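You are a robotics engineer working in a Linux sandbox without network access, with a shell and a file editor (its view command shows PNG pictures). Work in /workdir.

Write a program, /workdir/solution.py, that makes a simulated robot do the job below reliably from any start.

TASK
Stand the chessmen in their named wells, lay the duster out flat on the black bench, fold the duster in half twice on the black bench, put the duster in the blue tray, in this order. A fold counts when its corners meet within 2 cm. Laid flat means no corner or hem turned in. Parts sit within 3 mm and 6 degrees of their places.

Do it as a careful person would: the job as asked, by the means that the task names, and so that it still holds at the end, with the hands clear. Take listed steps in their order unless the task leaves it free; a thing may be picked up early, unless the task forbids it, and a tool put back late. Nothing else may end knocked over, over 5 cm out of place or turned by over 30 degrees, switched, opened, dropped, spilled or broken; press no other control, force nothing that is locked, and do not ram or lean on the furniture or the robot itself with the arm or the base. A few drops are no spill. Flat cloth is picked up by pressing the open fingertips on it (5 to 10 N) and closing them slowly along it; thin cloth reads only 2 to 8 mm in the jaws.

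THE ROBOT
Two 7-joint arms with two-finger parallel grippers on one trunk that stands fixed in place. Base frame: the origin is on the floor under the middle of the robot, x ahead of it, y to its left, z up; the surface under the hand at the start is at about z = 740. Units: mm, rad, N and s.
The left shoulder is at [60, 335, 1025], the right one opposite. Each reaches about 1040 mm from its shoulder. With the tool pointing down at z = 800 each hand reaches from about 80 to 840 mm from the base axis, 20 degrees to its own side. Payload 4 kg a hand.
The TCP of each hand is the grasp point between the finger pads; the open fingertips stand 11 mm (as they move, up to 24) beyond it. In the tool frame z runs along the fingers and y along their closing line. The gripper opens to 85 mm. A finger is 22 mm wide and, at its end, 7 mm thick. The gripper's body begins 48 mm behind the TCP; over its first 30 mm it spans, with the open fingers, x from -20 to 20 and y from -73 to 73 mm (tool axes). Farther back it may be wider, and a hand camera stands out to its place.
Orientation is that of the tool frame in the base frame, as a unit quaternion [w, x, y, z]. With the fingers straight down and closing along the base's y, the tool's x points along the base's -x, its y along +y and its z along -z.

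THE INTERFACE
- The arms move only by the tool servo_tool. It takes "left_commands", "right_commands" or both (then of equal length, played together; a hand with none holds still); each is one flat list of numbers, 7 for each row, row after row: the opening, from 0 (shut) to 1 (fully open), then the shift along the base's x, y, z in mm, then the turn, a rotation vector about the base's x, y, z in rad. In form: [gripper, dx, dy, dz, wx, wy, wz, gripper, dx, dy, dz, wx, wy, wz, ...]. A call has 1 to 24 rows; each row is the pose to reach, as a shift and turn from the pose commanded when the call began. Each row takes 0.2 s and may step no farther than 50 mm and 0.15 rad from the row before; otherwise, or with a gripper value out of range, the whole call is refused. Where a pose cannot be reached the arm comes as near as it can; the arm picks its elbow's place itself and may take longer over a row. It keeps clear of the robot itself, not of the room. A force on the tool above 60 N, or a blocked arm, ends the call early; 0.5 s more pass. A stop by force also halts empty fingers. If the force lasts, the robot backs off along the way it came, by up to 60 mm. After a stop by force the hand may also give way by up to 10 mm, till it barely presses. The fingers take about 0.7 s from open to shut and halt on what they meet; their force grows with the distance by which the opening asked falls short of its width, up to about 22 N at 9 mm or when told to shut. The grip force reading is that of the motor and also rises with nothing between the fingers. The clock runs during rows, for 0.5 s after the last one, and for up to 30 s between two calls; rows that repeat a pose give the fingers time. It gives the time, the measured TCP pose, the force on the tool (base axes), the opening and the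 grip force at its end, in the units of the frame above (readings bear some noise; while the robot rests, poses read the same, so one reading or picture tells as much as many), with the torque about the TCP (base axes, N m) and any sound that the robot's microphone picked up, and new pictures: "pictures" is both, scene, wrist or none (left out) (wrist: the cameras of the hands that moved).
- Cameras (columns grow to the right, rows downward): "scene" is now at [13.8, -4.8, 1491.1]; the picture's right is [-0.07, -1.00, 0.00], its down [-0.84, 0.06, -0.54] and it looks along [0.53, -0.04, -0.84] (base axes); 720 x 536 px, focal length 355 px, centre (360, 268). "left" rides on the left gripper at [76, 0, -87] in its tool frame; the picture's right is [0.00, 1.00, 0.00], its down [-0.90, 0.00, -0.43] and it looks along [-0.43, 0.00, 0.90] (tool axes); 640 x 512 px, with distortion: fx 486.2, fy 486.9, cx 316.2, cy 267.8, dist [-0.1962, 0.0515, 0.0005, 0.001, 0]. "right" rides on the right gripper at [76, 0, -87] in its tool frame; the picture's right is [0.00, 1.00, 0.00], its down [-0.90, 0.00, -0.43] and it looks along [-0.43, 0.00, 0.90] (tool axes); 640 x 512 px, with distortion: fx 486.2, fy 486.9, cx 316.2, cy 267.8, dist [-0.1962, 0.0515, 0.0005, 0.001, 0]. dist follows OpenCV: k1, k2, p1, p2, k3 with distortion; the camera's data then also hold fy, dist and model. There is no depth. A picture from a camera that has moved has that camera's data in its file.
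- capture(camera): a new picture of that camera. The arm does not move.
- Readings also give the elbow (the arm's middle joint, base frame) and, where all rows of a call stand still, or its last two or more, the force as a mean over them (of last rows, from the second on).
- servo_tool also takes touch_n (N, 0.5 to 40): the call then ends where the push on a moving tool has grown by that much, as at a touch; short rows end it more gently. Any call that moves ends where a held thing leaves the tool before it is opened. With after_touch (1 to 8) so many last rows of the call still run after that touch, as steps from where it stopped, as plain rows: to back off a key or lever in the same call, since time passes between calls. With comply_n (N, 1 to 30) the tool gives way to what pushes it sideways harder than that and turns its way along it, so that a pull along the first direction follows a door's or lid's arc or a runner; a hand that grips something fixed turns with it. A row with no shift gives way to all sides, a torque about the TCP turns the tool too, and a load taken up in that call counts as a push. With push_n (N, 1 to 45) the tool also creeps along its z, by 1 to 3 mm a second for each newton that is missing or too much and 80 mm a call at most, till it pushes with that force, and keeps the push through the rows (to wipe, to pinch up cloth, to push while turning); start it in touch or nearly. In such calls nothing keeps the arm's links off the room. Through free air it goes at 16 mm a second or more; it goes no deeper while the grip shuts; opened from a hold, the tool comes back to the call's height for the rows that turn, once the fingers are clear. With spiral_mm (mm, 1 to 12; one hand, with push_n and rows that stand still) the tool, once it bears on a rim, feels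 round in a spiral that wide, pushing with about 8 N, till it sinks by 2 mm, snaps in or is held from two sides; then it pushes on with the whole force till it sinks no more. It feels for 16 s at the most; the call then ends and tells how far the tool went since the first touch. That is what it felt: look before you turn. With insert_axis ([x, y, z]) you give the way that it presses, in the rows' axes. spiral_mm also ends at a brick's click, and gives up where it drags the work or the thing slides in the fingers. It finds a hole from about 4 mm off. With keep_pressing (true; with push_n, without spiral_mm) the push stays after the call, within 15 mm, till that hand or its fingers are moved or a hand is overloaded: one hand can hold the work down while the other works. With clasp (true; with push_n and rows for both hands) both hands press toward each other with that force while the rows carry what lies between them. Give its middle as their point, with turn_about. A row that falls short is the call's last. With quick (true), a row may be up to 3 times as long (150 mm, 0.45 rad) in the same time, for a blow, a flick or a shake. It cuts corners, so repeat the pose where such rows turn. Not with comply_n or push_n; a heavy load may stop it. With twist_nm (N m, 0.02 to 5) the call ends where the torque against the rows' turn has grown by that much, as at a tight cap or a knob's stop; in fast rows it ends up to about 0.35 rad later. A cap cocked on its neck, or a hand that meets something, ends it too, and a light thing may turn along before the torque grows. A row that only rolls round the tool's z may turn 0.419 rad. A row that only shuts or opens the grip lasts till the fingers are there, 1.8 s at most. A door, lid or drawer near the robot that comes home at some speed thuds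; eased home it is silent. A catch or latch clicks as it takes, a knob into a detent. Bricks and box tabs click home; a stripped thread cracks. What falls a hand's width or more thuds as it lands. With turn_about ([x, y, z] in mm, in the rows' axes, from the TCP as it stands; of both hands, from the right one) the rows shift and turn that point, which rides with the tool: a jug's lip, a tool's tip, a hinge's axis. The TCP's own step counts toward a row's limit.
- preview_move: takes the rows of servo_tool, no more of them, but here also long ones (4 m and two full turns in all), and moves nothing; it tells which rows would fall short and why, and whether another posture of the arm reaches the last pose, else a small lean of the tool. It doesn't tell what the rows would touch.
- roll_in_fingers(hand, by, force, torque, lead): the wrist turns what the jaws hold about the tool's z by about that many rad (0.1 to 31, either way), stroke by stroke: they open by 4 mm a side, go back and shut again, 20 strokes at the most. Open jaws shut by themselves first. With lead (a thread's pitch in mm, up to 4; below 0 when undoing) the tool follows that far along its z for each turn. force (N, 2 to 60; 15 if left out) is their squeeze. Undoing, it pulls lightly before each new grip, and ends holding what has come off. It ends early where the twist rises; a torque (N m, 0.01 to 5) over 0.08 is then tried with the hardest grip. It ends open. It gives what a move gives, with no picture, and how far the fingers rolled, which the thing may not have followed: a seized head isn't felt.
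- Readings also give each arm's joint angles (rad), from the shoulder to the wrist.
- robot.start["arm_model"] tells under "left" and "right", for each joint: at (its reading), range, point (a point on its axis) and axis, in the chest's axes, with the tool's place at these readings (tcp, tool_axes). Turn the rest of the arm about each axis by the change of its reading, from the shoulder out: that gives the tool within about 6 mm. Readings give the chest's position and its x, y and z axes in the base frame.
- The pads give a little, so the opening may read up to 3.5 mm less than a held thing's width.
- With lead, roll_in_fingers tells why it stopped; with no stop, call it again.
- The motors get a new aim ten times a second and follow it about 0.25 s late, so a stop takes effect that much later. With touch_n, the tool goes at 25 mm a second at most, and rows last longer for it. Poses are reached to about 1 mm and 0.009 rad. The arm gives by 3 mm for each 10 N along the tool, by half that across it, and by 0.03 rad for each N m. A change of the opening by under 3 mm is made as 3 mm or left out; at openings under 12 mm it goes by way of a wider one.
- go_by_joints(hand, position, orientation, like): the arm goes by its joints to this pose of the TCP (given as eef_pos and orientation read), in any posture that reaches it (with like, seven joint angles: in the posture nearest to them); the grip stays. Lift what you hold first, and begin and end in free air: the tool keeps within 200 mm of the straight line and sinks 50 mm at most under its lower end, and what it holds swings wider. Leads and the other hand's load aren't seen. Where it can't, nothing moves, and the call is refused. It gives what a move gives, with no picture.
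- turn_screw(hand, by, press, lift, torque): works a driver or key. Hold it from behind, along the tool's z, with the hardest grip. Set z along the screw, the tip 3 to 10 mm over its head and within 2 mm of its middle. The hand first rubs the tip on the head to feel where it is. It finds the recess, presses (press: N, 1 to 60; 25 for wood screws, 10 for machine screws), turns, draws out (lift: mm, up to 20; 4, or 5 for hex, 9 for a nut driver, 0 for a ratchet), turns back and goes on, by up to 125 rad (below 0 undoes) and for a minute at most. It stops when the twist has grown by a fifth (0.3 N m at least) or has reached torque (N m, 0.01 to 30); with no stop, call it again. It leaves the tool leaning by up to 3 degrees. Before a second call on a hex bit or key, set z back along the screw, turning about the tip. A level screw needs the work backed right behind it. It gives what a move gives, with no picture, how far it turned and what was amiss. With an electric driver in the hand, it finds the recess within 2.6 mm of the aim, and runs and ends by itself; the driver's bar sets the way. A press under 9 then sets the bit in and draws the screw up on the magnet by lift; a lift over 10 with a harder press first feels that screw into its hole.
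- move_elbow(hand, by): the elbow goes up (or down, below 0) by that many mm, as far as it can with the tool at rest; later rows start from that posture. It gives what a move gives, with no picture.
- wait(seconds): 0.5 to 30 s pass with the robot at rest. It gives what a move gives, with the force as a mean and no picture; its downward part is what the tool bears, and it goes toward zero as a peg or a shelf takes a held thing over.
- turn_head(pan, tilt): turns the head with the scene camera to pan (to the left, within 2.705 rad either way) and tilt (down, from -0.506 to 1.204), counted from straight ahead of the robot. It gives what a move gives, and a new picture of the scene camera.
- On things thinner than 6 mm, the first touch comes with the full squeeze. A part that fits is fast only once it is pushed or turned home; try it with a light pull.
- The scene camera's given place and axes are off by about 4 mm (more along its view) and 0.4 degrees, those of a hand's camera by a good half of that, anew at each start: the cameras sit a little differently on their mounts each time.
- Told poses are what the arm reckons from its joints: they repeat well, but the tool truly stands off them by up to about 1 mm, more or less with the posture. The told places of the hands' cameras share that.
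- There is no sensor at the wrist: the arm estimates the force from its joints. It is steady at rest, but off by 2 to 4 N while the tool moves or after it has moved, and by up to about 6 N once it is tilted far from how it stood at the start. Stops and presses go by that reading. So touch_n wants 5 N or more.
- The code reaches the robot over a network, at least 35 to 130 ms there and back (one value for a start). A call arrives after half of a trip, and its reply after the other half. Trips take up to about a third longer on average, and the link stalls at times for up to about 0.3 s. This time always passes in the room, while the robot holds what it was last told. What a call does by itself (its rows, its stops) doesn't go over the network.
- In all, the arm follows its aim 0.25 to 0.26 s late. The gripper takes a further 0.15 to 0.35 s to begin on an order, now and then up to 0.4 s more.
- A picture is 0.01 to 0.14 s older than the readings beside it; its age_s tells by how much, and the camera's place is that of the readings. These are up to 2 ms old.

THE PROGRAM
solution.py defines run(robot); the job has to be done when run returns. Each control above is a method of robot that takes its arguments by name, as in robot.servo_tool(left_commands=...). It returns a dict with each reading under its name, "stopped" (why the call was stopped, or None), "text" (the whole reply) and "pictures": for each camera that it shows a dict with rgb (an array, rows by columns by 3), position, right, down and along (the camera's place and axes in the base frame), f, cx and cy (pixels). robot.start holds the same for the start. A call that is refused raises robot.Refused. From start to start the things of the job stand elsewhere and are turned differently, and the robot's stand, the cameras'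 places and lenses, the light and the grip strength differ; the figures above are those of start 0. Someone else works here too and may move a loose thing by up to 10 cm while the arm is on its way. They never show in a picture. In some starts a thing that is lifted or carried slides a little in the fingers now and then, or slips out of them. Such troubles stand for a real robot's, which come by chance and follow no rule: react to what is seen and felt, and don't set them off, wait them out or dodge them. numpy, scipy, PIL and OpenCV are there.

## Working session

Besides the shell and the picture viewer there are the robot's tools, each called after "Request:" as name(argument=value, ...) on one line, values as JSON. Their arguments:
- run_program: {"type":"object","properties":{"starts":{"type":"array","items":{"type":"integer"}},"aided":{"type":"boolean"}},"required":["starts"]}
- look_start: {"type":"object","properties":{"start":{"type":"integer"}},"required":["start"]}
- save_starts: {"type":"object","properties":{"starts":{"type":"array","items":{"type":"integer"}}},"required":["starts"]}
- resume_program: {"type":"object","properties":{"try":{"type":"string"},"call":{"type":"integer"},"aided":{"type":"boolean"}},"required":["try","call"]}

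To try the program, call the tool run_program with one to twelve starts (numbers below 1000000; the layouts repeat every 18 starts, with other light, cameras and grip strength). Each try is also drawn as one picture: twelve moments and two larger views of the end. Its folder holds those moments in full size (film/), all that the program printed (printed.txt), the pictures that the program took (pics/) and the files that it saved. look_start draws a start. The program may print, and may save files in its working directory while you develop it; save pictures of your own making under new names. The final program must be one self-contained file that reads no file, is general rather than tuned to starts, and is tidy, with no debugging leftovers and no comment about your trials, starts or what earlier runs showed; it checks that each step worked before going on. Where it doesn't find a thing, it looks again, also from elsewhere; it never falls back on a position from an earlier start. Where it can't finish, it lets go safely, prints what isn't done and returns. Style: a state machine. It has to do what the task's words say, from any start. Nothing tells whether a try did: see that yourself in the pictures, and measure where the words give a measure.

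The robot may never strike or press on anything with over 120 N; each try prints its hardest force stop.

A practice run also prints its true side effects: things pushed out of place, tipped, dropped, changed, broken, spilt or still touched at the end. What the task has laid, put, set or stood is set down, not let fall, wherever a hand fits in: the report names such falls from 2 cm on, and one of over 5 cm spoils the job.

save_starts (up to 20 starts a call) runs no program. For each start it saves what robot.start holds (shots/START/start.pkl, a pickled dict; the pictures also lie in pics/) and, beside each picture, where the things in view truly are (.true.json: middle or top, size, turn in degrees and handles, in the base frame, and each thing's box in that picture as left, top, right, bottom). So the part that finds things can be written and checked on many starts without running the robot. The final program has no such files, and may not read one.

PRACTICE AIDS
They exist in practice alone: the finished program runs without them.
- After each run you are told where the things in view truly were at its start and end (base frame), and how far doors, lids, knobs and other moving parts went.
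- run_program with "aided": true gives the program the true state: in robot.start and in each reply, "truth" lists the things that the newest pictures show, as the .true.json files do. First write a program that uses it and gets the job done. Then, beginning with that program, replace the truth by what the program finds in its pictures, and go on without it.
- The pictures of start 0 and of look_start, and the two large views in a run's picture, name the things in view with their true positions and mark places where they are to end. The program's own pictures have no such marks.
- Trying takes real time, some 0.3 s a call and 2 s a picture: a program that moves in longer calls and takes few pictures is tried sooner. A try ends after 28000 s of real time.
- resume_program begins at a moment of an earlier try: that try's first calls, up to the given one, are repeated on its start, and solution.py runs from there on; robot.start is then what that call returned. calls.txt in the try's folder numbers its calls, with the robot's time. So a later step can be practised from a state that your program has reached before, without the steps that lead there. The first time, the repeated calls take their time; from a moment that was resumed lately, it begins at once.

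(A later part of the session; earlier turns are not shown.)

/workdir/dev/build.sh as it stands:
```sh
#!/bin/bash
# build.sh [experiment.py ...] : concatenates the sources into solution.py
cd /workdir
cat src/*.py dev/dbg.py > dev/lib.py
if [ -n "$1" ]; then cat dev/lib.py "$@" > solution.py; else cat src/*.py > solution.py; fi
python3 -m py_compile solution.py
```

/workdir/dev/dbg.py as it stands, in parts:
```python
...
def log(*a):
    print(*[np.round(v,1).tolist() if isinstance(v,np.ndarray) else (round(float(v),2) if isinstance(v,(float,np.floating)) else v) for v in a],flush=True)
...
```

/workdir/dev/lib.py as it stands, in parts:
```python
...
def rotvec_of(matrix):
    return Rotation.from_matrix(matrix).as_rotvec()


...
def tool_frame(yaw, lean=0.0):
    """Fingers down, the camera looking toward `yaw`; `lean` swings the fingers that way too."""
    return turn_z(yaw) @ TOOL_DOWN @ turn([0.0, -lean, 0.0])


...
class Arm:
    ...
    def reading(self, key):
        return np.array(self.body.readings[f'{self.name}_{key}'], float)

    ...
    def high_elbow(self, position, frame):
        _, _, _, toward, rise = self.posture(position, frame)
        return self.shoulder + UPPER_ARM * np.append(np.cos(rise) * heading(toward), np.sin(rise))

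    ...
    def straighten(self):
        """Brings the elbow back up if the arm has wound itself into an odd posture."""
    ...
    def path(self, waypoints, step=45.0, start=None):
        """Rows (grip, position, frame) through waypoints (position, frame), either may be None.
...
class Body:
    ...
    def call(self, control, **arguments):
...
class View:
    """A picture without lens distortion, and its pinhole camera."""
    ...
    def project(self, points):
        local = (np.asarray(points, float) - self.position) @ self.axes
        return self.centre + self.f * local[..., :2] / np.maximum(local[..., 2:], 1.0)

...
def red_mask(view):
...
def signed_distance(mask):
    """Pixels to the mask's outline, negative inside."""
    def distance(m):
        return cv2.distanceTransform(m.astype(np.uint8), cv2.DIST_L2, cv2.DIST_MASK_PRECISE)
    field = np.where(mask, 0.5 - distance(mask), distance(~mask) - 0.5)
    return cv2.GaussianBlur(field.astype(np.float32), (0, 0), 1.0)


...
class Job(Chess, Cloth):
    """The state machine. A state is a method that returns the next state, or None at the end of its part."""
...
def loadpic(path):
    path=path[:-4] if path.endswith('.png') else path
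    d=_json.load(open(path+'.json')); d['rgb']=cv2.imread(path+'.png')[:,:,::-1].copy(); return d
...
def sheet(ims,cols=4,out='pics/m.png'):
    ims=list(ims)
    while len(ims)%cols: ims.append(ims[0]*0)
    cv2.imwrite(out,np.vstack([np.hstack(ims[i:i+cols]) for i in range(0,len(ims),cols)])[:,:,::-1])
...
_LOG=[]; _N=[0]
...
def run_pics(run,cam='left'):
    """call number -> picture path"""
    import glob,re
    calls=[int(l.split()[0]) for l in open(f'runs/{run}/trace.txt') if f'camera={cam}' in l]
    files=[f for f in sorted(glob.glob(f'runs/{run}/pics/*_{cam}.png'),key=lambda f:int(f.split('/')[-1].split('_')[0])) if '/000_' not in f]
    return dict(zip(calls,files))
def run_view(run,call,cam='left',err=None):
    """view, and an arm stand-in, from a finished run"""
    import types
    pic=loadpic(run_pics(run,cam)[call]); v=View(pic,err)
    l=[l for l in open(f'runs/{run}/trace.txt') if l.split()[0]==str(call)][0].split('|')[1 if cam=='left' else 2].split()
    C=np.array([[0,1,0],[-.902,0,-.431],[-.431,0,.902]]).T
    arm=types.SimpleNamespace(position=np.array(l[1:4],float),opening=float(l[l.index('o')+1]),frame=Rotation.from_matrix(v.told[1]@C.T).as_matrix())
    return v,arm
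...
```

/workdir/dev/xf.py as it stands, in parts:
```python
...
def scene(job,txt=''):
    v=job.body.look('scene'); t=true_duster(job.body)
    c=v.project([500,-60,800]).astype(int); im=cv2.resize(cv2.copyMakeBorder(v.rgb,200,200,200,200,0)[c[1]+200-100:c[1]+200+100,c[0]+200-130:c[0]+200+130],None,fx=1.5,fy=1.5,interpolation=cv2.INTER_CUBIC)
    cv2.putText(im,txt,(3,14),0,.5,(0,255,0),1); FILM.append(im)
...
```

```bash
cd /workdir && s(){ grep -v "^   tip\|^  fit\|^  hover\|^  inspect" runs/047_start$1/log.txt | awk "/$2/{f=1} f{print; if(++n>$3) exit}" | sed 's/, /,/g' | cut -c1-170; echo; }; s 13 "in hand 15[0-9]" 17; s 17 "choose KNIGHT" 32 | tail -16; s 25 "choose KNIGHT" 32 | tail -16; s 12 "choose KNIGHT" 40 | tail -27
```

```text
  in hand 159 KNIGHT [0.7,0.2,-0.0] 0.12 0.18 deep [2.7,0.2,-4.1] 0.07 o 12.8 TRUE [-0.4,0.2,33.6] [-0.2,-0.2,0.1] 0
STATE carry t 246.1 rt 456.29
  in hand 161 KNIGHT [1.8,0.7,-0.0] 0.06 -0.03 deep [1.6,0.7,0.4] 0.06 o 12.8 TRUE [-0.7,0.1,36.3] [-2.3,-1.0,2.8] 1
  stand [572.3,229.1] 56.74 1.0
STATE seat t 249.7 rt 464.63
  in hand 163 KNIGHT [0.4,-0.8,0.0] 0.08 -0.06 deep [0.1,-0.8,0.8] 0.07 o 12.8 TRUE [-0.1,0.2,36.8] [-2.2,-0.2,3.3] 2
  down [-0.3,-0.1,-4.3] [-0.4,-1.0,3.4] 12.8 stopped in row 6 (left hand): the force on the tool changed by as much as was asked; the commanded pose now lies on the row's
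  in hand 167 KNIGHT [0.3,0.3,0.0] 0.06 -0.05 deep [-0.0,0.3,0.8] 0.06 o 12.8 TRUE [-0.3,0.0,36.7] [-2.7,-0.6,3.2] 2
  stand [572.3,228.6] 56.69 1.0
  in hand 169 KNIGHT [-0.1,-0.3,-0.0] 0.09 -0.09 deep [-0.8,-0.3,1.5] 0.09 o 12.8 TRUE [-0.1,-0.3,36.3] [-2.4,-0.6,2.8] 2
  down [0.1,0.5,-4.8] [-0.4,-0.7,3.5] 12.8 stopped in row 6 (left hand): the force on the tool changed by as much as was asked; the commanded pose now lies on the row's l
  in hand 173 KNIGHT [0.3,0.2,0.0] 0.06 -0.06 deep [-0.1,0.2,0.8] 0.06 o 12.8 TRUE [-0.1,0.1,36.2] [-2.7,-0.4,2.7] 2
  stand [572.4,228.6] 56.64 1.0
  in hand 175 KNIGHT [-0.3,0.3,0.0] 0.09 -0.1 deep [-1.1,0.3,1.6] 0.09 o 12.8 TRUE [-0.0,0.5,36.2] [-2.3,-0.3,2.7] 1
  down [-0.2,0.4,-4.7] [-0.5,-0.9,3.4] 12.8 stopped in row 6 (left hand): the force on the tool changed by as much as was asked; the commanded pose now lies on the row's 
  in hand 179 KNIGHT [0.1,-0.5,-0.0] 0.06 -0.07 deep [-0.5,-0.5,1.1] 0.06 o 12.8 TRUE [-0.3,0.0,36.7] [-2.7,-0.3,3.2] 1
  stand [572.2,228.7] 56.67 1.0
  in hand 181 KNIGHT [0.4,0.5,-0.0] 0.11 -0.13 deep [-0.6,0.6,2.1] 0.1 o 12.8 TRUE [0.1,-0.0,36.9] [-2.7,-0.9,3.4] 2

  in well 5 [0.0,0.0,0.0] inf t 210.2 rt 310.21
red 3 4 spots [[577.3,243.9]]
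STATE identify t 210.2 rt 310.62
  lumps [577.3,243.9] [([566.0,235.0,794.0],[-0.18,-0.3,0.94])]
  lumps [577.3,243.9] [([568.0,238.0,791.0],[-0.05,-0.14,0.99])]
  lumps [577.3,243.9] []
STATE choose t 249.1 rt 368.0
choose KNIGHT [417.4,510.5,740.0] well 6 [0.0,0.0] 0.0 10.34 t 249.1
STATE take t 249.1 rt 368.16
  gripped 12.9 14
  in hand 168 KNIGHT [0.5,-0.5,-0.0] 0.07 0.08 deep [1.5,-0.5,-2.2] 0.06 o 12.9 TRUE [-0.6,-0.3,32.4] [-1.6,0.2,0.5] 0
STATE carry t 262.3 rt 384.64
  in hand 171 KNIGHT [-0.3,1.2,-0.0] 0.07 0.08 deep [0.5,1.2,-1.7] 0.06 o 12.9 TRUE [0.5,0.2,32.5] [-0.1,-0.6,0.6] 0
  stand [557.7,265.1] 64.55 0.98
STATE seat t 269.4 rt 397.98

  in well 5 [3.1,1.4,0.0] 1.14 t 199.9 rt 276.89
red 3 4 spots [[593.5,411.8],[568.2,394.5]]
STATE identify t 199.9 rt 277.1
STATE choose t 211.5 rt 292.11
choose KNIGHT [422.1,91.3,740.0] well 6 [0.0,0.0] 0.0 10.08 t 211.5
STATE take t 211.5 rt 292.24
  gripped 12.8 14
  in hand 156 KNIGHT [0.2,-0.1,-0.0] 0.04 0.05 deep [0.6,-0.1,-0.9] 0.04 o 12.8 TRUE [-0.5,0.0,33.2] [-0.7,0.1,0.2] 0
STATE carry t 224.3 rt 307.27
  in hand 158 KNIGHT [-0.6,0.4,-0.0] 0.06 0.08 deep [0.1,0.4,-1.6] 0.05 o 12.8 TRUE [-1.6,0.0,33.6] [-1.2,-0.3,0.6] 0
  stand [552.3,364.1] 204.67 1.0
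STATE seat t 228.7 rt 314.19
  in hand 160 KNIGHT [-0.1,-0.5,-0.0] 0.1 0.11 deep [1.1,-0.5,-2.6] 0.08 o 12.8 TRUE [-1.1,0.6,32.2] [-0.6,0.7,-0.8] 0
  down [0.9,-0.1,-4.2] [0.4,-0.1,-0.0] 12.8 stopped in row 6 (left hand): the force on the tool changed by as much as was asked; the commanded pose now lies on the row's 
STATE release t 233.7 rt 322.13

  lumps [366.2,196.2] [([338.0,216.0,753.0],[0.7,-0.7,0.17])]
  lumps [366.2,196.2] []
STATE choose t 227.2 rt 310.56
choose KNIGHT [528.6,309.7,740.0] well 5 [180.0,0.0] 0.0 8.05 t 227.2
STATE take t 227.2 rt 310.61
  gripped 12.8 14
  in hand 162 KNIGHT [0.3,0.2,0.0] 0.05 -0.0 deep [0.3,0.2,0.1] 0.05 o 12.8 TRUE [2.1,0.1,33.3] [1.1,-0.1,0.6] 0
STATE carry t 243.7 rt 329.94
  in hand 164 KNIGHT [0.9,0.2,0.0] 0.06 0.01 deep [0.9,0.2,-0.1] 0.06 o 12.8 TRUE [2.1,-0.6,32.6] [0.1,-1.0,-0.1] 0
  stand [578.2,93.7] 266.48 1.0
STATE seat t 248.6 rt 338.01
  in hand 166 KNIGHT [-0.4,0.8,-0.0] 0.07 0.01 deep [-0.2,0.8,-0.5] 0.07 o 12.8 TRUE [2.3,0.0,33.5] [0.8,-1.1,0.8] 0
  down [0.8,-0.8,-4.8] [-0.1,0.2,0.2] 12.8 stopped in row 6 (left hand): the force on the tool changed by as much as was asked; the commanded pose now lies on the row's l
STATE release t 253.4 rt 345.93
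  in well 5 [0.5,1.6,0.0] 0.2 t 256.1 rt 349.31
STATE choose t 256.1 rt 349.31
choose ROOK [305.8,127.7,740.0] well 7 [45.0,0.0] 90.0 5.11 t 256.1
STATE take t 256.1 rt 349.66
  gripped 22.8 22.4
  in hand 181 ROOK [-0.3,-0.0,-0.0] 0.05 0.0 deep [-0.3,-0.0,-0.0] 0.05 o 22.8 TRUE [-0.8,-0.3,30.8] [-0.8,-0.4,-0.1] 0
STATE carry t 267.7 rt 365.46
  in hand 183 ROOK [-0.2,0.2,-0.0] 0.06 0.04 deep [0.3,0.2,-1.2] 0.06 o 22.8 TRUE [-1.4,-0.3,30.1] [-1.2,-0.5,-0.8] 0
  stand [578.6,93.8] 266.41 0.55
  in hand 185 ROOK [0.4,-0.2,0.0] 0.06 0.06 deep [1.1,-0.3,-1.5] 0.05 o 22.8 TRUE [-0.8,-0.0,30.2] [-1.0,0.0,-0.7] 0
  stand [578.7,93.8] 266.45 1.0
STATE seat t 272.1 rt 373.64
```

```bash
cd /workdir && grep "short" runs/047_start1/log.txt | head -3| cut -c1-200;  grep "short" runs/047_start11/log.txt | cut -c1-200; sed -n '50,59p' runs/047_start1/trace.txt | cut -d'|' -f1,2; grep -n "SETBACK" runs/047_start11/log.txt | cut -c1-150
```

```text
short left [349.7, 67.2, 899.6] [261.0, 18.1, 898.5] [0.5, 0.3, -7.9] [0.2, 1.1, -1.4, 1.6, 0.9, 1.7, -0.5] None
short left [350.9, 82.8, 918.5] [380.0, 560.0, 1060.0] [-20.1, -4.2, -22.1] [0.1, 1.1, -1.5, 1.6, 0.9, 1.8, -0.5] None
short left [351.0, 84.0, 919.8] [380.0, 560.0, 1060.0] [-20.1, -4.2, -22.1] [0.1, 1.1, -1.5, 1.6, 0.9, 1.8, -0.5] None
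short left [504.4, 115.1, 899.2] [372.2, 29.4, 898.5] [-0.1, 0.4, 0.3] [0.2, 0.9, -0.9, 1.2, 0.8, 1.6, 0.2] None
50 99.0 servo_t |l 350.4 67.0 914.9 F 0.3 1.0 -0.5 o 85.3 q 0.2 1.1 -1.5 1.5 0.9 1.8 -0.5 
51 99.9 servo_t |l 350.9 82.8 918.5 F -0.2 0.9 -1.2 o 85.3 q 0.1 1.1 -1.5 1.6 0.9 1.8 -0.5 
52 100.7 servo_t |l 351.0 84.0 919.8 F -0.1 0.1 -1.7 o 85.3 q 0.1 1.1 -1.5 1.6 0.9 1.8 -0.5 
53 101.6 servo_t |l 350.9 83.9 919.7 F -0.2 0.1 -1.9 o 85.3 q 0.1 1.1 -1.5 1.6 0.9 1.8 -0.5 
54 102.5 servo_t |l 350.9 83.9 919.7 F 0.1 0.0 -1.8 o 85.3 q 0.1 1.1 -1.5 1.6 0.9 1.8 -0.5 
55 103.3 servo_t |l 350.9 83.9 919.7 F -0.1 0.0 -1.7 o 85.3 q 0.1 1.1 -1.5 1.6 0.9 1.8 -0.5 
56 104.2 servo_t |l 350.9 83.9 919.7 F 0.0 0.2 -2.0 o 85.3 q 0.1 1.1 -1.5 1.6 0.9 1.8 -0.5 
57 105.1 servo_t |l 350.9 83.9 919.7 F -0.1 0.1 -1.7 o 85.3 q 0.1 1.1 -1.5 1.6 0.9 1.8 -0.5 
58 106.1 servo_t |l 350.9 83.9 919.7 F 0.0 0.3 -1.8 o 85.3 q 0.1 1.1 -1.5 1.6 0.9 1.8 -0.5 
32:SETBACK Setback('the left hand did not arrive: out of reach') t 76.8 call 40
```

```bash
cd /workdir && grep -v "^   tip\|^  inspect" runs/047_start5/log.txt | sed 's/, /,/g' | cut -c1-150 | grep -n -B7 "SETBACK" | head -60
```

```text
47-STATE identify t 124.2 rt 176.3
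48-  fit ROOK [307.7,203.6,740.0] face -5.0 axis [0.0,0.0,1.0] 0.23 KNIGHT 0.68
49-STATE choose t 129.6 rt 183.35
50-choose KING [336.2,145.4,740.0] well 2 [90.0,0.0] 180.0 5.38 t 129.6
51-STATE take t 129.6 rt 183.38
52-  hover [337.0,146.4,740.0] 37.5 0.15
53-  hover [337.7,146.5,740.0] 92.5 0.18
54:SETBACK Setback('the king faces another way') t 134.1 call 65
--
59-  stand [582.9,338.4] 146.68 1.0
60-red 8 0 spots []
61-STATE identify t 142.3 rt 200.16
62-STATE choose t 142.3 rt 200.16
63-choose KING [337.7,146.5,740.0] well 2 [105.0,0.0] 0.0 5.64 t 142.3
64-STATE take t 142.3 rt 200.2
65-  hover [337.4,146.7,740.0] 42.5 0.12
66:SETBACK Setback('the king faces another way') t 146.7 call 72
--
207-  fit ROOK [530.4,398.0,759.3] face -77.75 axis [0.02,-0.01,1.0] 1.06 KNIGHT 1.12
208-  lumps [524.1,402.2] [([531.0,398.0,782.0],[0.04,-0.01,1.0])]
209-  fit KNIGHT [530.3,398.0,764.0] face -15.34 axis [0.0,0.0,1.0] 1.53 BISHOP 1.62
210-  fit ROOK [530.6,397.7,756.0] face -39.69 axis [0.01,-0.0,1.0] 0.92 KNIGHT 1.07
211-  lumps [524.1,402.2] [([530.0,398.0,781.0],[-0.01,0.02,-1.0])]
212-  fit KNIGHT [530.6,398.1,764.0] face -15.49 axis [0.0,0.0,1.0] 1.5 BISHOP 1.6
213-  fit KNIGHT [530.1,397.8,761.0] face -21.85 axis [0.01,-0.0,1.0] 1.05 ROOK 1.06
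214:SETBACK Setback('not all the chessmen are found') t 379.6 call 251
215-STATE clear_stand t 387.2 rt 569.76
216-stand seen [816.0,141.0,1.5] 0.45
217-red 0 7 spots [[608.7,340.2],[528.3,384.2],[642.3,275.8]]
218-STATE inspect t 397.0 rt 582.76
219:SETBACK Setback('the stand could not be measured') t 397.0 call 255
220-STATE clear_stand t 397.0 rt 582.77
221-stand seen [816.0,141.0,1.5] 0.45
222-red 0 7 spots [[608.7,340.3],[527.5,383.4],[642.0,275.8]]
223-scan by right 0.68
224-scan 2 area 0.2 floor 0.0 true 0.22 [[605.0,-20.0,750.0],[531.0,-88.0,741.0],[475.0,25.0,741.0],[574.0,108.0,741.0]] t 409.8 rt 601.9
225-clear? 157.81 [np.False_,np.False_,np.False_]
226-STATE inspect t 409.8 rt 601.99
227:SETBACK Setback('the stand could not be measured') t 409.8 call 265
228-STATE clear_stand t 409.8 rt 602.0
229-stand seen [816.0,141.0,1.5] 0.45
230-red 0 7 spots [[608.4,340.1],[528.3,384.0],[643.0,275.8]]
231-scan by right 0.68
232-scan 3 area 0.2 floor 0.0 true 0.22 [[605.0,-20.0,750.0],[531.0,-88.0,741.0],[475.0,25.0,741.0],[574.0,108.0,741.0]] t 430.3 rt 626.41
233-clear? 157.81 [np.False_,np.False_,np.False_]
234-STATE inspect t 430.3 rt 626.5
235:SETBACK Setback('the stand could not be measured') t 430.3 call 277
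--
244-STATE clear_stand t 482.2 rt 785.65
245-stand seen [816.0,141.0,1.5] 0.45
246-red 0 7 spots [[608.3,339.9],[528.1,383.5],[643.0,275.2]]
247-scan by left 0.63
248-scan 5 area 0.22 floor 0.0 true 0.25 [[490.0,-28.0,741.0],[515.0,-118.0,741.0],[362.0,-96.0,741.0],[434.0,-15.0,742.0]] t 503.6 rt 813.44
249-clear? 226.81 [np.False_,np.False_,np.False_]
250-STATE inspect t 503.6 rt 813.52
251:SETBACK Setback('the stand could not be measured') t 503.6 call 314
252-STATE clear_stand t 503.6 rt 813.53
253-stand seen [816.0,141.0,1.5] 0.44
254-red 0 7 spots [[608.4,340.6],[527.6,383.5],[642.0,275.7]]
255-STATE inspect t 514.2 rt 824.26
```

```bash
cd /workdir && sed -n '44,50p' runs/047_start1/trace.txt | cut -d'|' -f1,2; sed -n '36,41p' runs/047_start11/trace.txt | cut -d'|' -f1,2;  grep -v "^   tip" runs/047_start5/log.txt | sed 's/, /,/g' | cut -c1-150 | grep -A24 "STATE inspect t 3[0-9][0-9]" | head -19; sed -n 30,199p src/f_stand.py; python3 - <<'E'
import sys; sys.path.insert(0,'/workdir/dev')
from lib import *
import glob
P=run_pics('047_start5'); print([k for k in P if k>225][:12])
sc=sorted(glob.glob('runs/047_start5/pics/*_scene.png'),key=lambda f:int(f.split('/')[-1].split('_')[0])); print([s.split('/')[-1] for s in sc][:14])
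E
```

```text
44 86.4 servo_t |l 507.4 341.1 898.7 F 0.5 0.2 -4.2 o 85.3 q -0.4 0.5 -0.2 1.8 -0.4 0.9 -1.4 
45 86.4 capture camera=left |l 507.4 341.1 898.7 F 0.5 0.2 -4.2 o 85.3 q -0.4 0.5 -0.2 1.8 -0.4 0.9 -1.4 
46 91.5 servo_t |l 575.9 223.6 898.1 F -1.3 1.4 -0.4 o 85.3 q 0.0 0.9 -0.5 1.1 0.4 1.5 -0.2 
47 92.9 servo_t |l 588.8 200.1 898.0 F -0.6 1.7 -1.5 o 85.3 q 0.1 1.0 -0.5 0.9 0.5 1.7 0.2 
48 92.9 capture camera=left |l 588.8 200.1 898.0 F -0.6 1.7 -1.5 o 85.3 q 0.1 1.0 -0.5 0.9 0.5 1.7 0.2 
49 98.2 servo_t |l 349.7 67.2 899.6 F 0.4 1.6 0.1 o 85.3 q 0.2 1.1 -1.4 1.6 0.9 1.7 -0.5 
50 99.0 servo_t |l 350.4 67.0 914.9 F 0.3 1.0 -0.5 o 85.3 q 0.2 1.1 -1.5 1.5 0.9 1.8 -0.5 
36 67.5 capture camera=left |l 509.1 307.7 898.0 F -0.8 1.8 -0.2 o 85.2 q -0.6 0.6 -0.6 1.8 -0.1 0.8 -1.6 
37 73.0 servo_t |l 540.0 192.0 898.3 F -0.9 0.2 -0.4 o 85.2 q -0.1 0.8 -0.8 1.4 0.7 1.3 -0.4 
38 75.2 servo_t |l 551.6 145.2 898.2 F 0.0 0.3 -1.1 o 85.2 q 0.2 1.0 -0.9 1.1 0.8 1.7 0.4 
39 75.2 capture camera=left |l 551.6 145.2 898.2 F 0.0 0.3 -1.1 o 85.2 q 0.2 1.0 -0.9 1.1 0.8 1.7 0.4 
40 76.8 servo_t |l 504.4 115.1 899.2 F 0.8 1.1 -0.8 o 85.2 q 0.2 0.9 -0.9 1.2 0.8 1.6 0.2 
41 77.6 servo_t |l 505.3 115.9 914.5 F 1.1 -0.3 -1.3 o 85.2 q 0.2 0.9 -0.9 1.2 0.8 1.7 0.2 
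STATE inspect t 341.4 rt 508.5
  stand [583.0,339.4] 146.71 1.0
  inspect 0 0.95 1.0
  inspect 1 0.94 1.0
  inspect 2 0.9 1.0
  inspect 3 0.83 1.0
  inspect 4 0.97 1.0
  inspect 5 0.88 1.0
  inspect 6 0.9 1.0
  inspect 7 0.78 1.0
red 0 7 spots [[524.1,402.2]]
STATE identify t 343.6 rt 511.91
  fit ROOK [512.1,392.4,740.0] face -37.5 axis [0.0,0.0,1.0] 0.65 KNIGHT 0.95
  fit ROOK [550.8,402.4,740.0] face -40.0 axis [0.0,0.0,1.0] 0.58 KNIGHT 0.9
  fit ROOK [521.6,414.2,740.0] face -40.0 axis [0.0,0.0,1.0] 0.82 KNIGHT 1.11
  lumps [524.1,402.2] [([532.0,398.0,782.0],[-0.01,0.03,-1.0])]
  fit KNIGHT [530.6,397.8,764.0] face -15.63 axis [0.0,0.0,1.0] 1.57 BISHOP 1.68
  fit ROOK [530.4,398.0,759.3] face -77.75 axis [0.02,-0.01,1.0] 1.06 KNIGHT 1.12
  lumps [524.1,402.2] [([531.0,398.0,782.0],[0.04,-0.01,1.0])]
    def __init__(self, x, y, yaw):
        self.pose = np.array([x, y, yaw], float)
        self.centre, self.yaw = self.pose[:2], yaw
        self.axes = turn_z(yaw)[:2, :2]
        self.support = 0.0

    def place(self, points, z=None):
        return at_height(self.centre + np.asarray(points, float) @ self.axes.T, z or self.top)

    def local(self, points):
        return (np.asarray(points, float)[..., :2] - self.centre) @ self.axes

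    def distance(self, points):
        """From points to the outline; negative inside."""
        beyond = np.abs(self.local(points)) - self.half
        return np.linalg.norm(np.maximum(beyond, 0), axis=-1) + np.minimum(beyond.max(-1), 0)

    @property
    def solid(self):
        corners = self.half * [(1, 1), (1, -1), (-1, -1), (-1, 1)]
        return np.concatenate([self.place(corners), self.place(corners, BENCH_Z)])


class Stand(Plate):
    half, top = np.array([105.0, 60.0]), STAND_TOP
    edges = edge_model(half, 5, WELLS)

    @staticmethod
    def shade(view):
        return channels(view).mean(0)


class Tray(Plate):
    half, top = np.array([110.0, 110.0]), BENCH_Z + 21.0
    edges = edge_model(half, 25)

    @staticmethod
    def shade(view):
        r, _, b = channels(view)
        return np.maximum(b - r, 0)


def search_tray(view):
    """The tray's rough pose from the largest blue patch."""
    found = blobs(blue_mask(view), 400)
    if not found:
        return None
    centre, sides, angle = cv2.minAreaRect(view.on_plane(found[0], BENCH_Z + 12)[:, :2].astype(np.float32))
    return Tray(*centre, wrap(np.radians(angle), np.pi / 2)) if 180 < max(sides) < 290 else None


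def search_stand(view, hidden, low, high):
    """The best match of a pale plate with wells on the dark bench, and its strength."""
    plan = Plan(np.subtract(low, 130), np.add(high, 130), 3.0)
    pale = paleness(view)
    known = view.valid & ~hidden & ~grow(yellow_mask(view) | red_mask(view), 1)
    dark = np.percentile(pale[known], 35)
    picture = plan.of(view, np.where(known, np.clip(pale - dark - 0.35, -0.35, 0.6), 0), STAND_TOP)
    grid = Plan((-129, -129), (130, 130), 3.0).points
    best = (-np.inf, None)
    for yaw in np.radians(np.arange(0, 180, 4)):
        gap = np.maximum(Stand(0, 0, yaw).distance(grid), 0)
        inside, ring = gap == 0, (gap > 3) & (gap < 24)
        template = (inside / inside.sum() - ring / ring.sum()).astype(np.float32)
        _, score, _, corner = cv2.minMaxLoc(cv2.matchTemplate(picture, template, cv2.TM_CCORR))
        if score > best[0]:
            best = (score, Stand(*(plan.places(corner) + 129), yaw))
    return best[1], best[0]


class PlateView:
    """Finds the edges of a plate's top in one view."""

    def __init__(self, kind, view, hidden):
        self.kind, self.view, self.shade = kind, view, kind.shade(view)
        self.clear = ~grow(~view.valid | hidden | red_mask(view) | yellow_mask(view), 3)
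        self.pixels, self.which = np.zeros((0, 2)), np.zeros(0, int)

    def find_edges(self, plate, reach):
        points, normals, on_hole = plate.edges
        offsets = np.arange(-reach - 1.5, reach + 1.51, 0.25)
        lines = plate.place(points[:, None] + offsets[:, None] * normals[:, None])
        profiles = self.view.sample(self.shade, lines)
        fall = -ndimage.gaussian_filter1d(profiles, 1.6, axis=1, order=1)[:, 5:-5] * 4
        rows, peak = np.arange(len(fall)), np.clip(fall.argmax(1), 1, fall.shape[1] - 2)
        before, top, after = (fall[rows, peak + k] for k in (-1, 0, 1))
        offset = offsets[5 + peak] + 0.125 * (before - after) / np.minimum(before + after - 2 * top, -1e-6)
        side_shows = ~on_hole & (np.sum((plate.local(self.view.position) - points) * normals, 1) > 0)
        usable = ~side_shows & (self.view.sample(self.clear, lines).min(1) > 0.99)
        good = usable & (top > 0.012 * profiles[:, :4].mean(1) + 1) & (top >= np.maximum(before, after))
        self.which = np.flatnonzero(good)
        self.pixels = self.view.project(plate.place(points[good] + offset[good, None] * normals[good]))
        return usable.sum()

    def gaps(self, pose, rise=0.0):
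        plate = self.kind(*pose)
        found = plate.local(self.view.on_plane(self.pixels, plate.top + rise))
        return np.sum((found - plate.edges[0][self.which]) * plate.edges[1][self.which], 1)

    def fit(self, plate, reaches=(7, 4, 2, 1.5), free_height=0.01):
        """Refines a plate's pose; its `support` is the share of its visible edges that fit."""
        for reach in reaches:
            usable = self.find_edges(plate, reach)
            if len(self.which) < 30:
                return self.kind(*plate.pose)
            fit = least_squares(lambda p: np.append(self.gaps(p[:3], p[3]), 0.3 * p[3] / free_height),
                                [*plate.pose, 0], loss='cauchy', f_scale=reach / 4,
                                x_scale=[1, 1, 0.01, free_height])
            plate = self.kind(*fit.x[:3])
            self.view.position = self.view.position - fit.x[3] * UP
        plate.support = np.sum(np.abs(fit.fun[:-1]) < 0.7) / max(usable, 60)
        return plate

    def locate(self, guess, free_height=0.01):
        """Tries the guess both ways round, since only the holes tell them apart."""
        position, fits = self.view.position, []
        for half_turn in (0, np.pi):
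            fits.append(self.fit(self.kind(*guess.centre, guess.yaw + half_turn), free_height=free_height))
            self.view.position = position
        return self.fit(max(fits, key=lambda plate: plate.support), (5, 3, 1.5), free_height)


def calibrate_camera(plate_views, plate):
    """The hand camera's mounting error and the plate's pose that agree with all the views."""
    spread = np.array([2.5] * 3 + [0.005] * 3)

    def gaps(p):
        for seen in plate_views:
            seen.view.correct(p[3:])
        return np.concatenate([np.arcsinh(seen.gaps(p[:3])) for seen in plate_views] + [6 * p[3:] / spread])

    fit = least_squares(gaps, [*plate.pose, *np.zeros(6)], x_scale=[1, 1, 0.01, *spread])
    return fit.x[3:], type(plate)(*fit.x[:3]), np.median(np.abs(gaps(fit.x)))


def word_picture(ink):
    """The inked part of a picture, brought to a standard size and contrast."""
    solid = ink > 0.45 * ink.max()
    rows = np.flatnonzero(solid.sum(1) >= 0.25 * solid.sum(1).max())
    columns = np.flatnonzero(solid[rows].any(0))
    word = cv2.resize(ink[rows[0]:rows[-1] + 1, columns[0]:columns[-1] + 1], (72, 14),
                      interpolation=cv2.INTER_AREA)
    word = cv2.GaussianBlur(word, (0, 0), 1.3)
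    return unit((word - word.mean()).ravel())


def printed_word(word):
    ink = np.zeros((80, 400), np.uint8)
    cv2.putText(ink, word, (10, 62), cv2.FONT_HERSHEY_SIMPLEX, 2, 255, 6)
    return word_picture(ink.astype(np.float32))


def read_labels(stand_views, stand):
    """The name under each well, and the weakest match among them."""
    names = [kind.name for kind in KINDS.values() for _ in range(kind.count)]
    words = np.array([printed_word(name) for name in names])
    strip = np.stack(np.meshgrid(np.arange(-22, 22, 0.25), np.arange(5.5, -5.5, -0.25)), -1)
    matches = np.zeros((len(WELLS), len(names)))
    for row, well in zip(matches, WELLS):
        points = stand.place(strip + well - [0, LABEL_BELOW_WELL])
        readings = []
        for seen in stand_views:
            if seen.view.sample(seen.clear, points).min() > 0.99:
                grey = seen.view.sample(seen.shade, points)
                readings.append(words @ word_picture(np.maximum(np.percentile(grey, 75) - grey, 1e-3)))
        if readings:
            row[:] = np.mean(readings, 0)
    wells, chosen = linear_sum_assignment(-matches)
    return [names[k] for k in chosen], matches[wells, chosen].min()

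[228, 230, 232, 237, 239, 241, 244, 246, 249, 251, 283, 285]
['000_scene.png', '005_scene.png', '006_scene.png', '007_scene.png', '021_scene.png', '022_scene.png', '071_scene.png', '084_scene.png', '091_scene.png', '092_scene.png', '288_scene.png', '289_scene.png', '290_scene.png', '301_scene.png']
```

```bash
cd /workdir && cat > dev/t.py <<'E'
import sys; sys.path.insert(0,'dev')
import lib
from lib import *
lib._LOG.append(sys.stdout)
err5=np.array([1.0,1.4,-3.8,0,0,0])
def masked(v,box,size=(600,450),gain=1.3):
    m=red_mask(v); x0,y0,x1,y1=box
    im=cv2.resize(np.clip(v.rgb[y0:y1,x0:x1]*gain,0,255).astype(np.uint8),size,interpolation=cv2.INTER_CUBIC)
    m=cv2.resize(signed_distance(m)[y0:y1,x0:x1],size)<0; im[m^ndimage.binary_erosion(m)]=(0,255,255); return im
v,arm=run_view('047_start5',232,err=err5); c=v.project([583,339,780]).astype(int)
a=masked(v,(c[0]-200,c[1]-150,c[0]+200,c[1]+150))
v,arm=run_view('047_start5',239,err=err5); c=v.project([531,397,780]).astype(int)
b=masked(v,(c[0]-160,c[1]-120,c[0]+160,c[1]+120))
v=View(loadpic('runs/047_start5/pics/288_scene.png')); c=v.project([650,250,780]).astype(int)
d=masked(v,(c[0]-120,c[1]-100,c[0]+120,c[1]+80),gain=1)
sheet([a,b,d],3)
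E
python3 dev/t.py
```

```text
(no output)
```

View /workdir/pics/m.png

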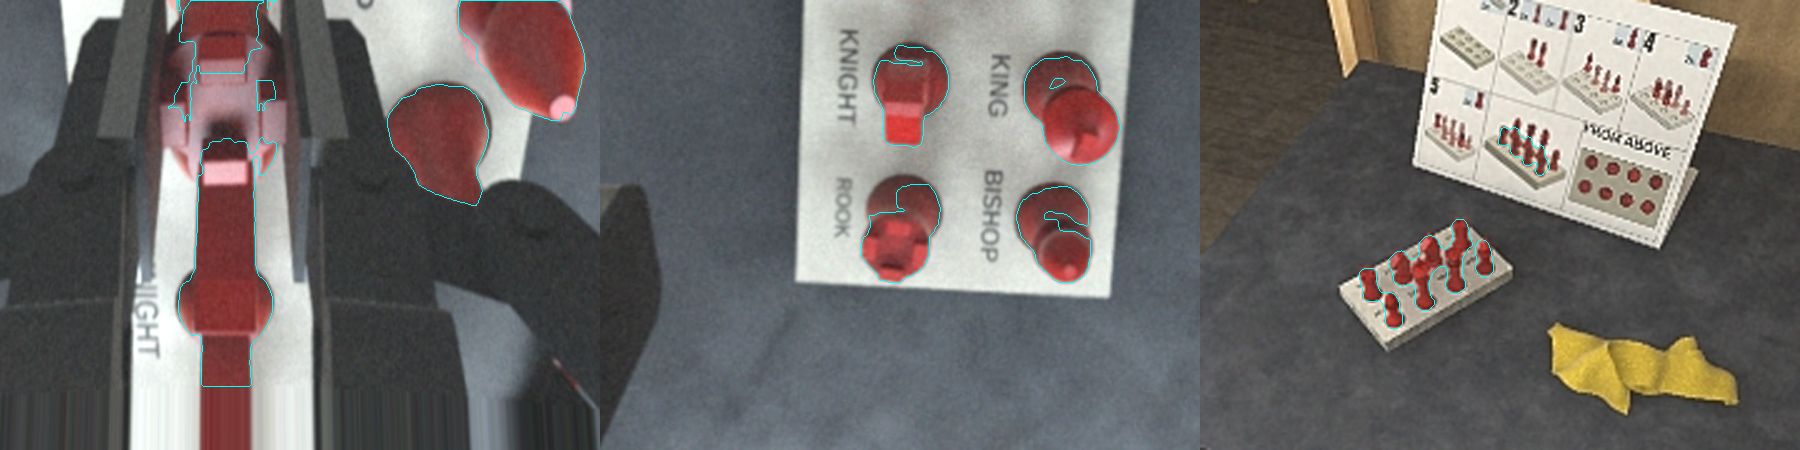

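```bash
cd /workdir && grep -c straighten runs/047_start*/log.txt | tr '\n' ' '; grep "straighten\|refused" runs/047_start1/log.txt | head -3 | cut -c1-200; python3 - <<'E'
import pickle,numpy as np,json,glob,re
s=pickle.load(open('shots/1/start.pkl','rb'))
m=s['arm_model']['left']; 
for k,v in m.items(): print(k,str(v)[:900] if k!='joints' else [j['range'] for j in v])
# were pieces moved?
for f in sorted(glob.glob('runs/047_start*/log.txt')):
    n=int(f.split('start')[1].split('/')[0]); d=json.load(open(glob.glob(f'shots/{n%18}/pics/*scene.true.json')[0])); d=d if isinstance(d,list) else d.get('things',d)
    P=np.array([t['centre'][:2] for t in d if t['name'].startswith('red')])
    L=[l for l in open(f) if l.startswith('choose')][:8]
    print(n,[int(np.linalg.norm(P-json.loads(re.search(r'\[.*?\]',l).group())[:2],axis=1).min()) for l in L],end='; ')
E
ls runs/047_start11; sed -n 40p runs/047_start11/calls.txt | cut -c1-300
```

```text
runs/047_start1/log.txt:9 runs/047_start11/log.txt:1 runs/047_start12/log.txt:0 runs/047_start13/log.txt:0 runs/047_start16/log.txt:0 runs/047_start17/log.txt:1 runs/047_start18/log.txt:1 runs/047_start25/log.txt:2 runs/047_start27/log.txt:0 runs/047_start3/log.txt:0 runs/047_start5/log.txt:1 runs/047_start8/log.txt:1 straighten left [0.2, 1.1, -1.5, 1.5, 0.9, 1.8, -0.5] [0.8, 0.6, 0.0, 1.6, 0.0, 1.3, 0.3]
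straighten left [0.1, 1.1, -1.5, 1.6, 0.9, 1.8, -0.5] [0.8, 0.6, 0.0, 1.6, 0.0, 1.3, 0.3]
straighten left [0.1, 1.1, -1.5, 1.6, 0.9, 1.8, -0.5] [0.8, 0.6, 0.0, 1.6, 0.0, 1.3, 0.3]
at [0.0185, 0.21852, 0.38572, 1.51041, -0.08273, 1.42768, -2.77088]
range [[-3.05433, 3.05433], [-2.19911, 2.19911], [-3.05433, 3.05433], [0.03491, 2.53073], [-3.05433, 3.05433], [-2.04204, 2.04204], [-3.05433, 3.05433]]
point [[60.0, 330.0, -128.4], [60.1, 335.4, 0.0], [105.8, 340.9, 205.4], [153.6, 334.1, 410.2], [348.2, 402.9, 380.2], [446.0, 440.8, 365.2], [446.2, 440.6, 197.8]]
axis [[0.0, 0.0, -1.0], [0.0184, 0.9998, 0.0], [0.2167, -0.004, 0.9762], [-0.3502, 0.9331, 0.0816], [0.9227, 0.3587, -0.1416], [-0.3623, 0.932, -0.0003], [0.0011, 0.0002, -1.0]]
slides [False, False, False, False, False, False, False]
tcp [446.4, 440.6, 55.7]
tool_axes [[-1.0, -0.0001, -0.0011], [-0.0001, 1.0, 0.0002], [0.0011, 0.0002, -1.0]]
1 []; 11 [0, 1, 0, 0, 1, 1, 1, 0]; 12 [1, 2, 1, 1, 2, 1, 1, 1]; 13 [1, 0, 1, 0, 0, 315, 0, 1]; 16 [1, 1, 1, 1, 2, 2, 1, 1]; 17 [0, 0, 0, 1, 0, 1, 148, 0]; 18 [0, 0, 0, 0, 1, 1, 27, 64]; 25 [0, 0, 1, 1, 1, 1, 0, 0]; 27 [0, 1, 0, 1, 2, 3, 0, 0]; 3 [0, 1, 1, 0, 0, 0, 0, 1]; 5 [1, 0, 0, 1, 0, 1, 1, 1]; 8 [2, 2, 2, 1, 0, 2, 1, 1]; calls.txt
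film
film.png
log.txt
pics
printed.txt
scan00.pkl
scan00.png
solution.py
trace.txt
40 76.8 s servo_tool
```

```bash
cd /workdir && grep -v "^   tip\|^  inspect\|^  stand\|^STATE\|^stand seen" runs/047_start18/log.txt | sed 's/, /,/g' | awk '/SETBACK/{f=1} f' | grep "SETBACK\|choose\|aside\|true\|gripped" | cut -c1-135 | head -44; grep "true {\|fit KNIGHT" runs/047_start12/log.txt | sed 's/, /,/g'| tail -12 | cut -c1-170 | sort -u | head -5
```

```text
SETBACK Setback('the knight does not go into its well') t 316.2 call 211
   true {'name': 'red knight','centre': [552.0,114.0,837.0],'size': [30.0,28.0,58.0],'yaw': -101.0,'tilt': 2,'foot_top_z': [808.0,867.0
  aside [426.0,150.0,740.0] [0.0,-0.0,1.0] -101.44
choose KNIGHT [426.0,150.0,740.0] well 6 [180.0,0.0] 0.0 9.43 t 336.2
  gripped 13.1 14
SETBACK Setback('the left hand did not arrive: stopped in row 4 (left hand): the held thing left the tool; the commanded pose is now th
scan 2 area 0.21 floor -0.27 true 0.22 [[455.0,-137.0,741.0],[570.0,-162.0,743.0],[369.0,-160.0,741.0],[474.0,-80.0,741.0]] t 367.4 rt 
choose KNIGHT [463.5,144.0,740.0] well 6 [180.0,0.0] 0.0 10.43 t 375.1
  gripped 13.1 14
SETBACK Setback('the knight slipped from the fingers') t 389.2 call 264
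   true {'name': 'red knight','centre': [476.0,99.0,758.0],'size': [30.0,28.0,58.0],'yaw': 3.0,'tilt': 104,'foot_top_z': [734.0,781.0]}
scan 3 area 0.21 floor -0.14 true 0.22 [[455.0,-137.0,741.0],[570.0,-162.0,743.0],[369.0,-160.0,741.0],[474.0,-80.0,741.0]] t 410.7 rt 
choose KNIGHT [416.1,64.6,755.6] well 6 [0.0,35.0] None 23.78 t 427.0
  gripped 25.6 14
  aside [386.7,62.8,755.2] [0.3,0.9,-0.1] 162.25
choose KNIGHT [386.7,62.8,755.2] well 6 [0.0,35.0] None 23.78 t 450.6
  gripped 25.6 14
  aside [382.2,64.9,755.1] [0.5,0.9,-0.1] 152.33
choose KNIGHT [382.2,64.9,755.1] well 6 [0.0,35.0] None 23.86 t 468.5
  gripped 26.8 14
  aside [377.8,67.7,755.1] [0.6,0.8,-0.1] 141.95
choose KNIGHT [377.8,67.7,755.1] well 6 [0.0,35.0] None 23.76 t 486.3
SETBACK Setback('the knight is not where it was') t 487.7 call 336
   true {'name': 'red knight','centre': [397.0,87.0,750.0],'size': [30.0,28.0,58.0],'yaw': 133.0,'tilt': 99,'foot_top_z': [730.0,771.0]
scan 4 area 0.21 floor -0.44 true 0.22 [[455.0,-137.0,741.0],[570.0,-162.0,743.0],[369.0,-160.0,741.0],[474.0,-80.0,741.0]] t 509.1 rt 
scan 5 area 0.2 floor 0.0 true 0.22 [[397.0,-186.0,741.0],[520.0,-157.0,754.0],[393.0,-171.0,741.0],[481.0,-77.0,742.0]] t 570.5 rt 943
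choose KNIGHT [376.1,67.0,755.7] well 6 [0.0,0.0] None 32.5 t 584.4
  gripped 25.6 14
  aside [393.8,61.4,755.8] [0.1,1.0,-0.2] 176.89
choose KNIGHT [393.8,61.4,755.8] well 6 [0.0,35.0] None 22.5 t 607.6
  gripped 26.8 14
  aside [387.9,62.5,755.6] [0.3,0.9,-0.2] 164.85
choose KNIGHT [387.9,62.5,755.6] well 6 [0.0,35.0] None 22.5 t 626.8
  gripped 26.8 14
  aside [383.2,64.3,755.6] [0.4,0.9,-0.2] 154.81
choose KNIGHT [383.2,64.3,755.6] well 6 [0.0,35.0] None 22.5 t 644.2
  gripped 25.6 14
  aside [381.5,65.3,755.5] [0.5,0.9,-0.1] 150.94
choose KNIGHT [381.5,65.3,755.5] well 6 [0.0,35.0] None 22.5 t 662.0
  gripped 26.8 14
  aside [377.3,68.3,755.6] [0.6,0.7,-0.2] 140.45
choose KNIGHT [377.3,68.3,755.6] well 6 [0.0,35.0] None 22.5 t 679.4
  gripped 25.6 14
  aside [391.9,61.6,755.6] [0.1,1.0,-0.2] 172.99
   true {'name': 'red knight','centre': [334.0,220.0,750.0],'size': [30.0,28.0,58.0],'yaw': -135.0,'tilt': 99,'foot_top_z': [730.0,771.0]}
  fit KNIGHT [324.5,228.2,740.0] face -25.86 axis [0.0,0.0,1.0] 2.24 KING 2.25
  fit KNIGHT [342.2,205.8,740.0] face 136.41 axis [0.0,0.0,1.0] 1.97 BISHOP 2.03
  fit KNIGHT [349.7,212.7,740.0] face 163.15 axis [0.0,0.0,1.0] 2.02 BISHOP 2.11
  fit KNIGHT [353.2,200.0,756.0] face -136.36 axis [-0.67,0.73,-0.15] 0.28 ROOK 1.03
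```

```bash
cd /workdir && t(){ sed -n "$2p" runs/047_start$1/trace.txt | sed 's/|r [^s]*/| /' | cut -c1-170; echo; }; grep -n "left the tool" runs/047_start1[28]/trace.txt | cut -d: -f1,2; n=$(grep -n "left the tool" runs/047_start12/trace.txt | head -1 | cut -d: -f1); t 12 "$((n-5)),$((n+1))"; t 18 177,181; t 18 234,238; t 18 259,265;  grep "in hand 2[3-6]" runs/047_start18/log.txt | sed 's/, /,/g' | cut -c1-150
```

```text
runs/047_start12/trace.txt:134
runs/047_start18/trace.txt:234
runs/047_start18/trace.txt:264
runs/047_start18/trace.txt:553
129 183.8 servo_t touch_n=9 |l 342.0 209.1 801.8 F -0.9 0.0 0.5 o 28.4 q 0.2 0.5 -0.2 2.3 0.2 0.4 -0.1 | 
130 185.4 servo_t |l 341.7 209.4 801.5 F -0.8 -0.7 1.5 o 17.2 q 0.2 0.5 -0.2 2.3 0.2 0.4 -0.1 | 
131 186.6 servo_t |l 341.7 209.4 801.4 F -0.8 -0.8 1.6 o 12.8 q 0.2 0.5 -0.2 2.3 0.2 0.4 -0.1 | 
132 187.5 servo_t |l 342.1 208.9 832.0 F -1.5 -0.4 -1.3 o 12.8 q 0.2 0.4 -0.2 2.3 0.2 0.5 -0.0 | 
133 187.5 capture camera=left |l 342.1 208.9 832.0 F -1.5 -0.4 -1.3 o 12.8 q 0.2 0.4 -0.2 2.3 0.2 0.5 -0.0 | 
134 189.5 servo_t |l 445.5 167.3 849.4 F 0.0 -1.3 0.7 o 0.0 q 0.1 0.6 -0.4 1.9 0.3 0.8 0.4 | stopped in row 4 (left hand): the held thing left the tool; the comman
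135 190.9 servo_t |l 445.3 167.5 849.4 F 0.3 -0.2 1.0 o 30.0 q 0.1 0.6 -0.4 1.9 0.3 0.8 0.4 | 

177 283.2 servo_t |l 398.2 244.5 801.9 F 0.4 1.2 -0.6 o 13.1 q 0.3 0.5 0.1 2.2 -0.1 0.5 -0.4 | 
178 284.2 servo_t |l 398.5 244.2 831.8 F -0.7 1.0 -0.4 o 13.1 q 0.3 0.4 0.1 2.1 -0.1 0.6 -0.4 | 
179 284.2 capture camera=left |l 398.5 244.2 831.8 F -0.7 1.0 -0.4 o 13.1 q 0.3 0.4 0.1 2.1 -0.1 0.6 -0.4 | 
180 288.2 servo_t |l 554.5 112.4 870.3 F 0.1 1.4 -0.7 o 12.7 q 0.2 0.8 -0.5 1.4 0.4 1.1 1.1 | 
181 288.2 capture camera=left |l 554.5 112.4 870.3 F 0.1 1.4 -0.7 o 12.7 q 0.2 0.8 -0.5 1.4 0.4 1.1 1.1 | 

234 350.0 servo_t |l 531.5 120.0 863.7 F 1.0 0.5 -0.9 o 0.0 q 0.2 0.7 -0.3 1.5 0.2 1.0 1.2 | stopped in row 4 (left hand): the held thing left the tool; the comman
235 351.4 servo_t |l 531.4 120.0 864.0 F 0.6 0.9 -0.8 o 30.0 q 0.2 0.7 -0.3 1.5 0.2 1.0 1.2 | 
236 352.6 servo_t |l 531.4 119.9 915.2 F 1.4 0.8 -1.3 o 30.0 q 0.2 0.6 -0.4 1.4 0.2 1.1 1.2 | 
237 355.5 servo_t |l 379.5 560.2 1059.4 F 2.2 0.7 -0.3 o 30.0 q -0.7 0.2 -0.1 1.6 0.0 1.4 2.2 | 
238 356.6 turn_he pan=0.34038193864190697 tilt=0.9743356604630358 |l 379.6 560.1 1059.5 F 1.3 1.2 -0.1 o 30.0 q -0.7 0.2 -0.1 1.6 0.0 1.4 2.2 | 

259 385.1 servo_t |l 464.0 144.1 802.2 F -0.2 1.2 0.1 o 13.1 q 0.1 0.7 -0.5 1.8 0.5 0.7 1.0 | 
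260 386.2 servo_t |l 463.4 145.0 832.6 F -0.2 0.9 -1.0 o 13.1 q 0.1 0.6 -0.5 1.8 0.4 0.8 1.1 | 
261 386.2 capture camera=left |l 463.4 145.0 832.6 F -0.2 0.9 -1.0 o 13.1 q 0.1 0.6 -0.5 1.8 0.4 0.8 1.1 | 
262 387.8 servo_t |l 554.3 112.1 870.2 F -0.1 1.4 -2.1 o 13.1 q 0.1 0.8 -0.5 1.4 0.4 1.1 1.1 | 
263 387.8 capture camera=left |l 554.3 112.1 870.2 F -0.1 1.4 -2.1 o 13.1 q 0.1 0.8 -0.5 1.4 0.4 1.1 1.1 | 
264 389.2 servo_t |l 553.3 112.8 831.6 F 0.2 0.9 -0.8 o 0.0 q 0.2 0.8 -0.5 1.5 0.4 1.0 1.0 | stopped in row 2 (left hand): the held thing left the tool; the comman
265 390.5 servo_t |l 553.5 112.8 832.0 F 0.7 0.7 -1.0 o 30.0 q 0.2 0.8 -0.5 1.5 0.4 1.0 1.0 | 

  in hand 233 KNIGHT [0.2,-0.1,0.0] 0.06 0.12 deep [1.2,-0.1,-2.1] 0.05 o 13.1 TRUE [2.3,-0.2,32.7] [1.6,-0.1,-0.1] 0
  in hand 261 KNIGHT [0.4,-0.3,0.0] 0.07 0.07 deep [1.0,-0.3,-1.2] 0.06 o 13.1 TRUE [2.0,-0.0,33.6] [1.4,0.1,0.4] 0
  in hand 263 KNIGHT [-0.1,0.0,-0.0] 0.09 0.2 deep [1.5,0.0,-3.5] 0.06 o 13.1 TRUE [1.0,0.1,33.2] [0.5,0.1,0.0] 0
```

```bash
cd /workdir && cat > dev/x.py <<'E'
def run(robot):
    job=Job(robot); arm=job.left; b=job.body
    log(arm.position,arm.frame[:,2]*10,arm.reading('elbow'),arm.high_elbow(arm.position,arm.frame),job.right.position)
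    def rows(goal,frame):
        p=arm.path([(goal,frame)]); return [float(v) for g,q,f in p[:24] for v in [1,*(q-arm.position),*rotvec_of(f@arm.frame.T)]]
    for goal,frame in ((np.array([261,18,898.]),arm.frame),(np.array([380,560,1060.]),tool_frame(np.pi/2))):
        print(robot.preview_move(left_commands=rows(goal,frame))['text'][:500])
    try: arm.straighten()
    except Setback as e: print(e)
    r=b.call('move_elbow',hand='left',by=150); print(r['text'][:200]); log(arm.reading('elbow'),arm.reading('joint angles'))
    try: b.call('go_by_joints',hand='left',position=[380,400,1060],orientation=[0,0,1,0]); log(arm.reading('joint angles'))
    except Setback as e: print(e)
E
dev/build.sh dev/x.py
```

```text
(no output)
```

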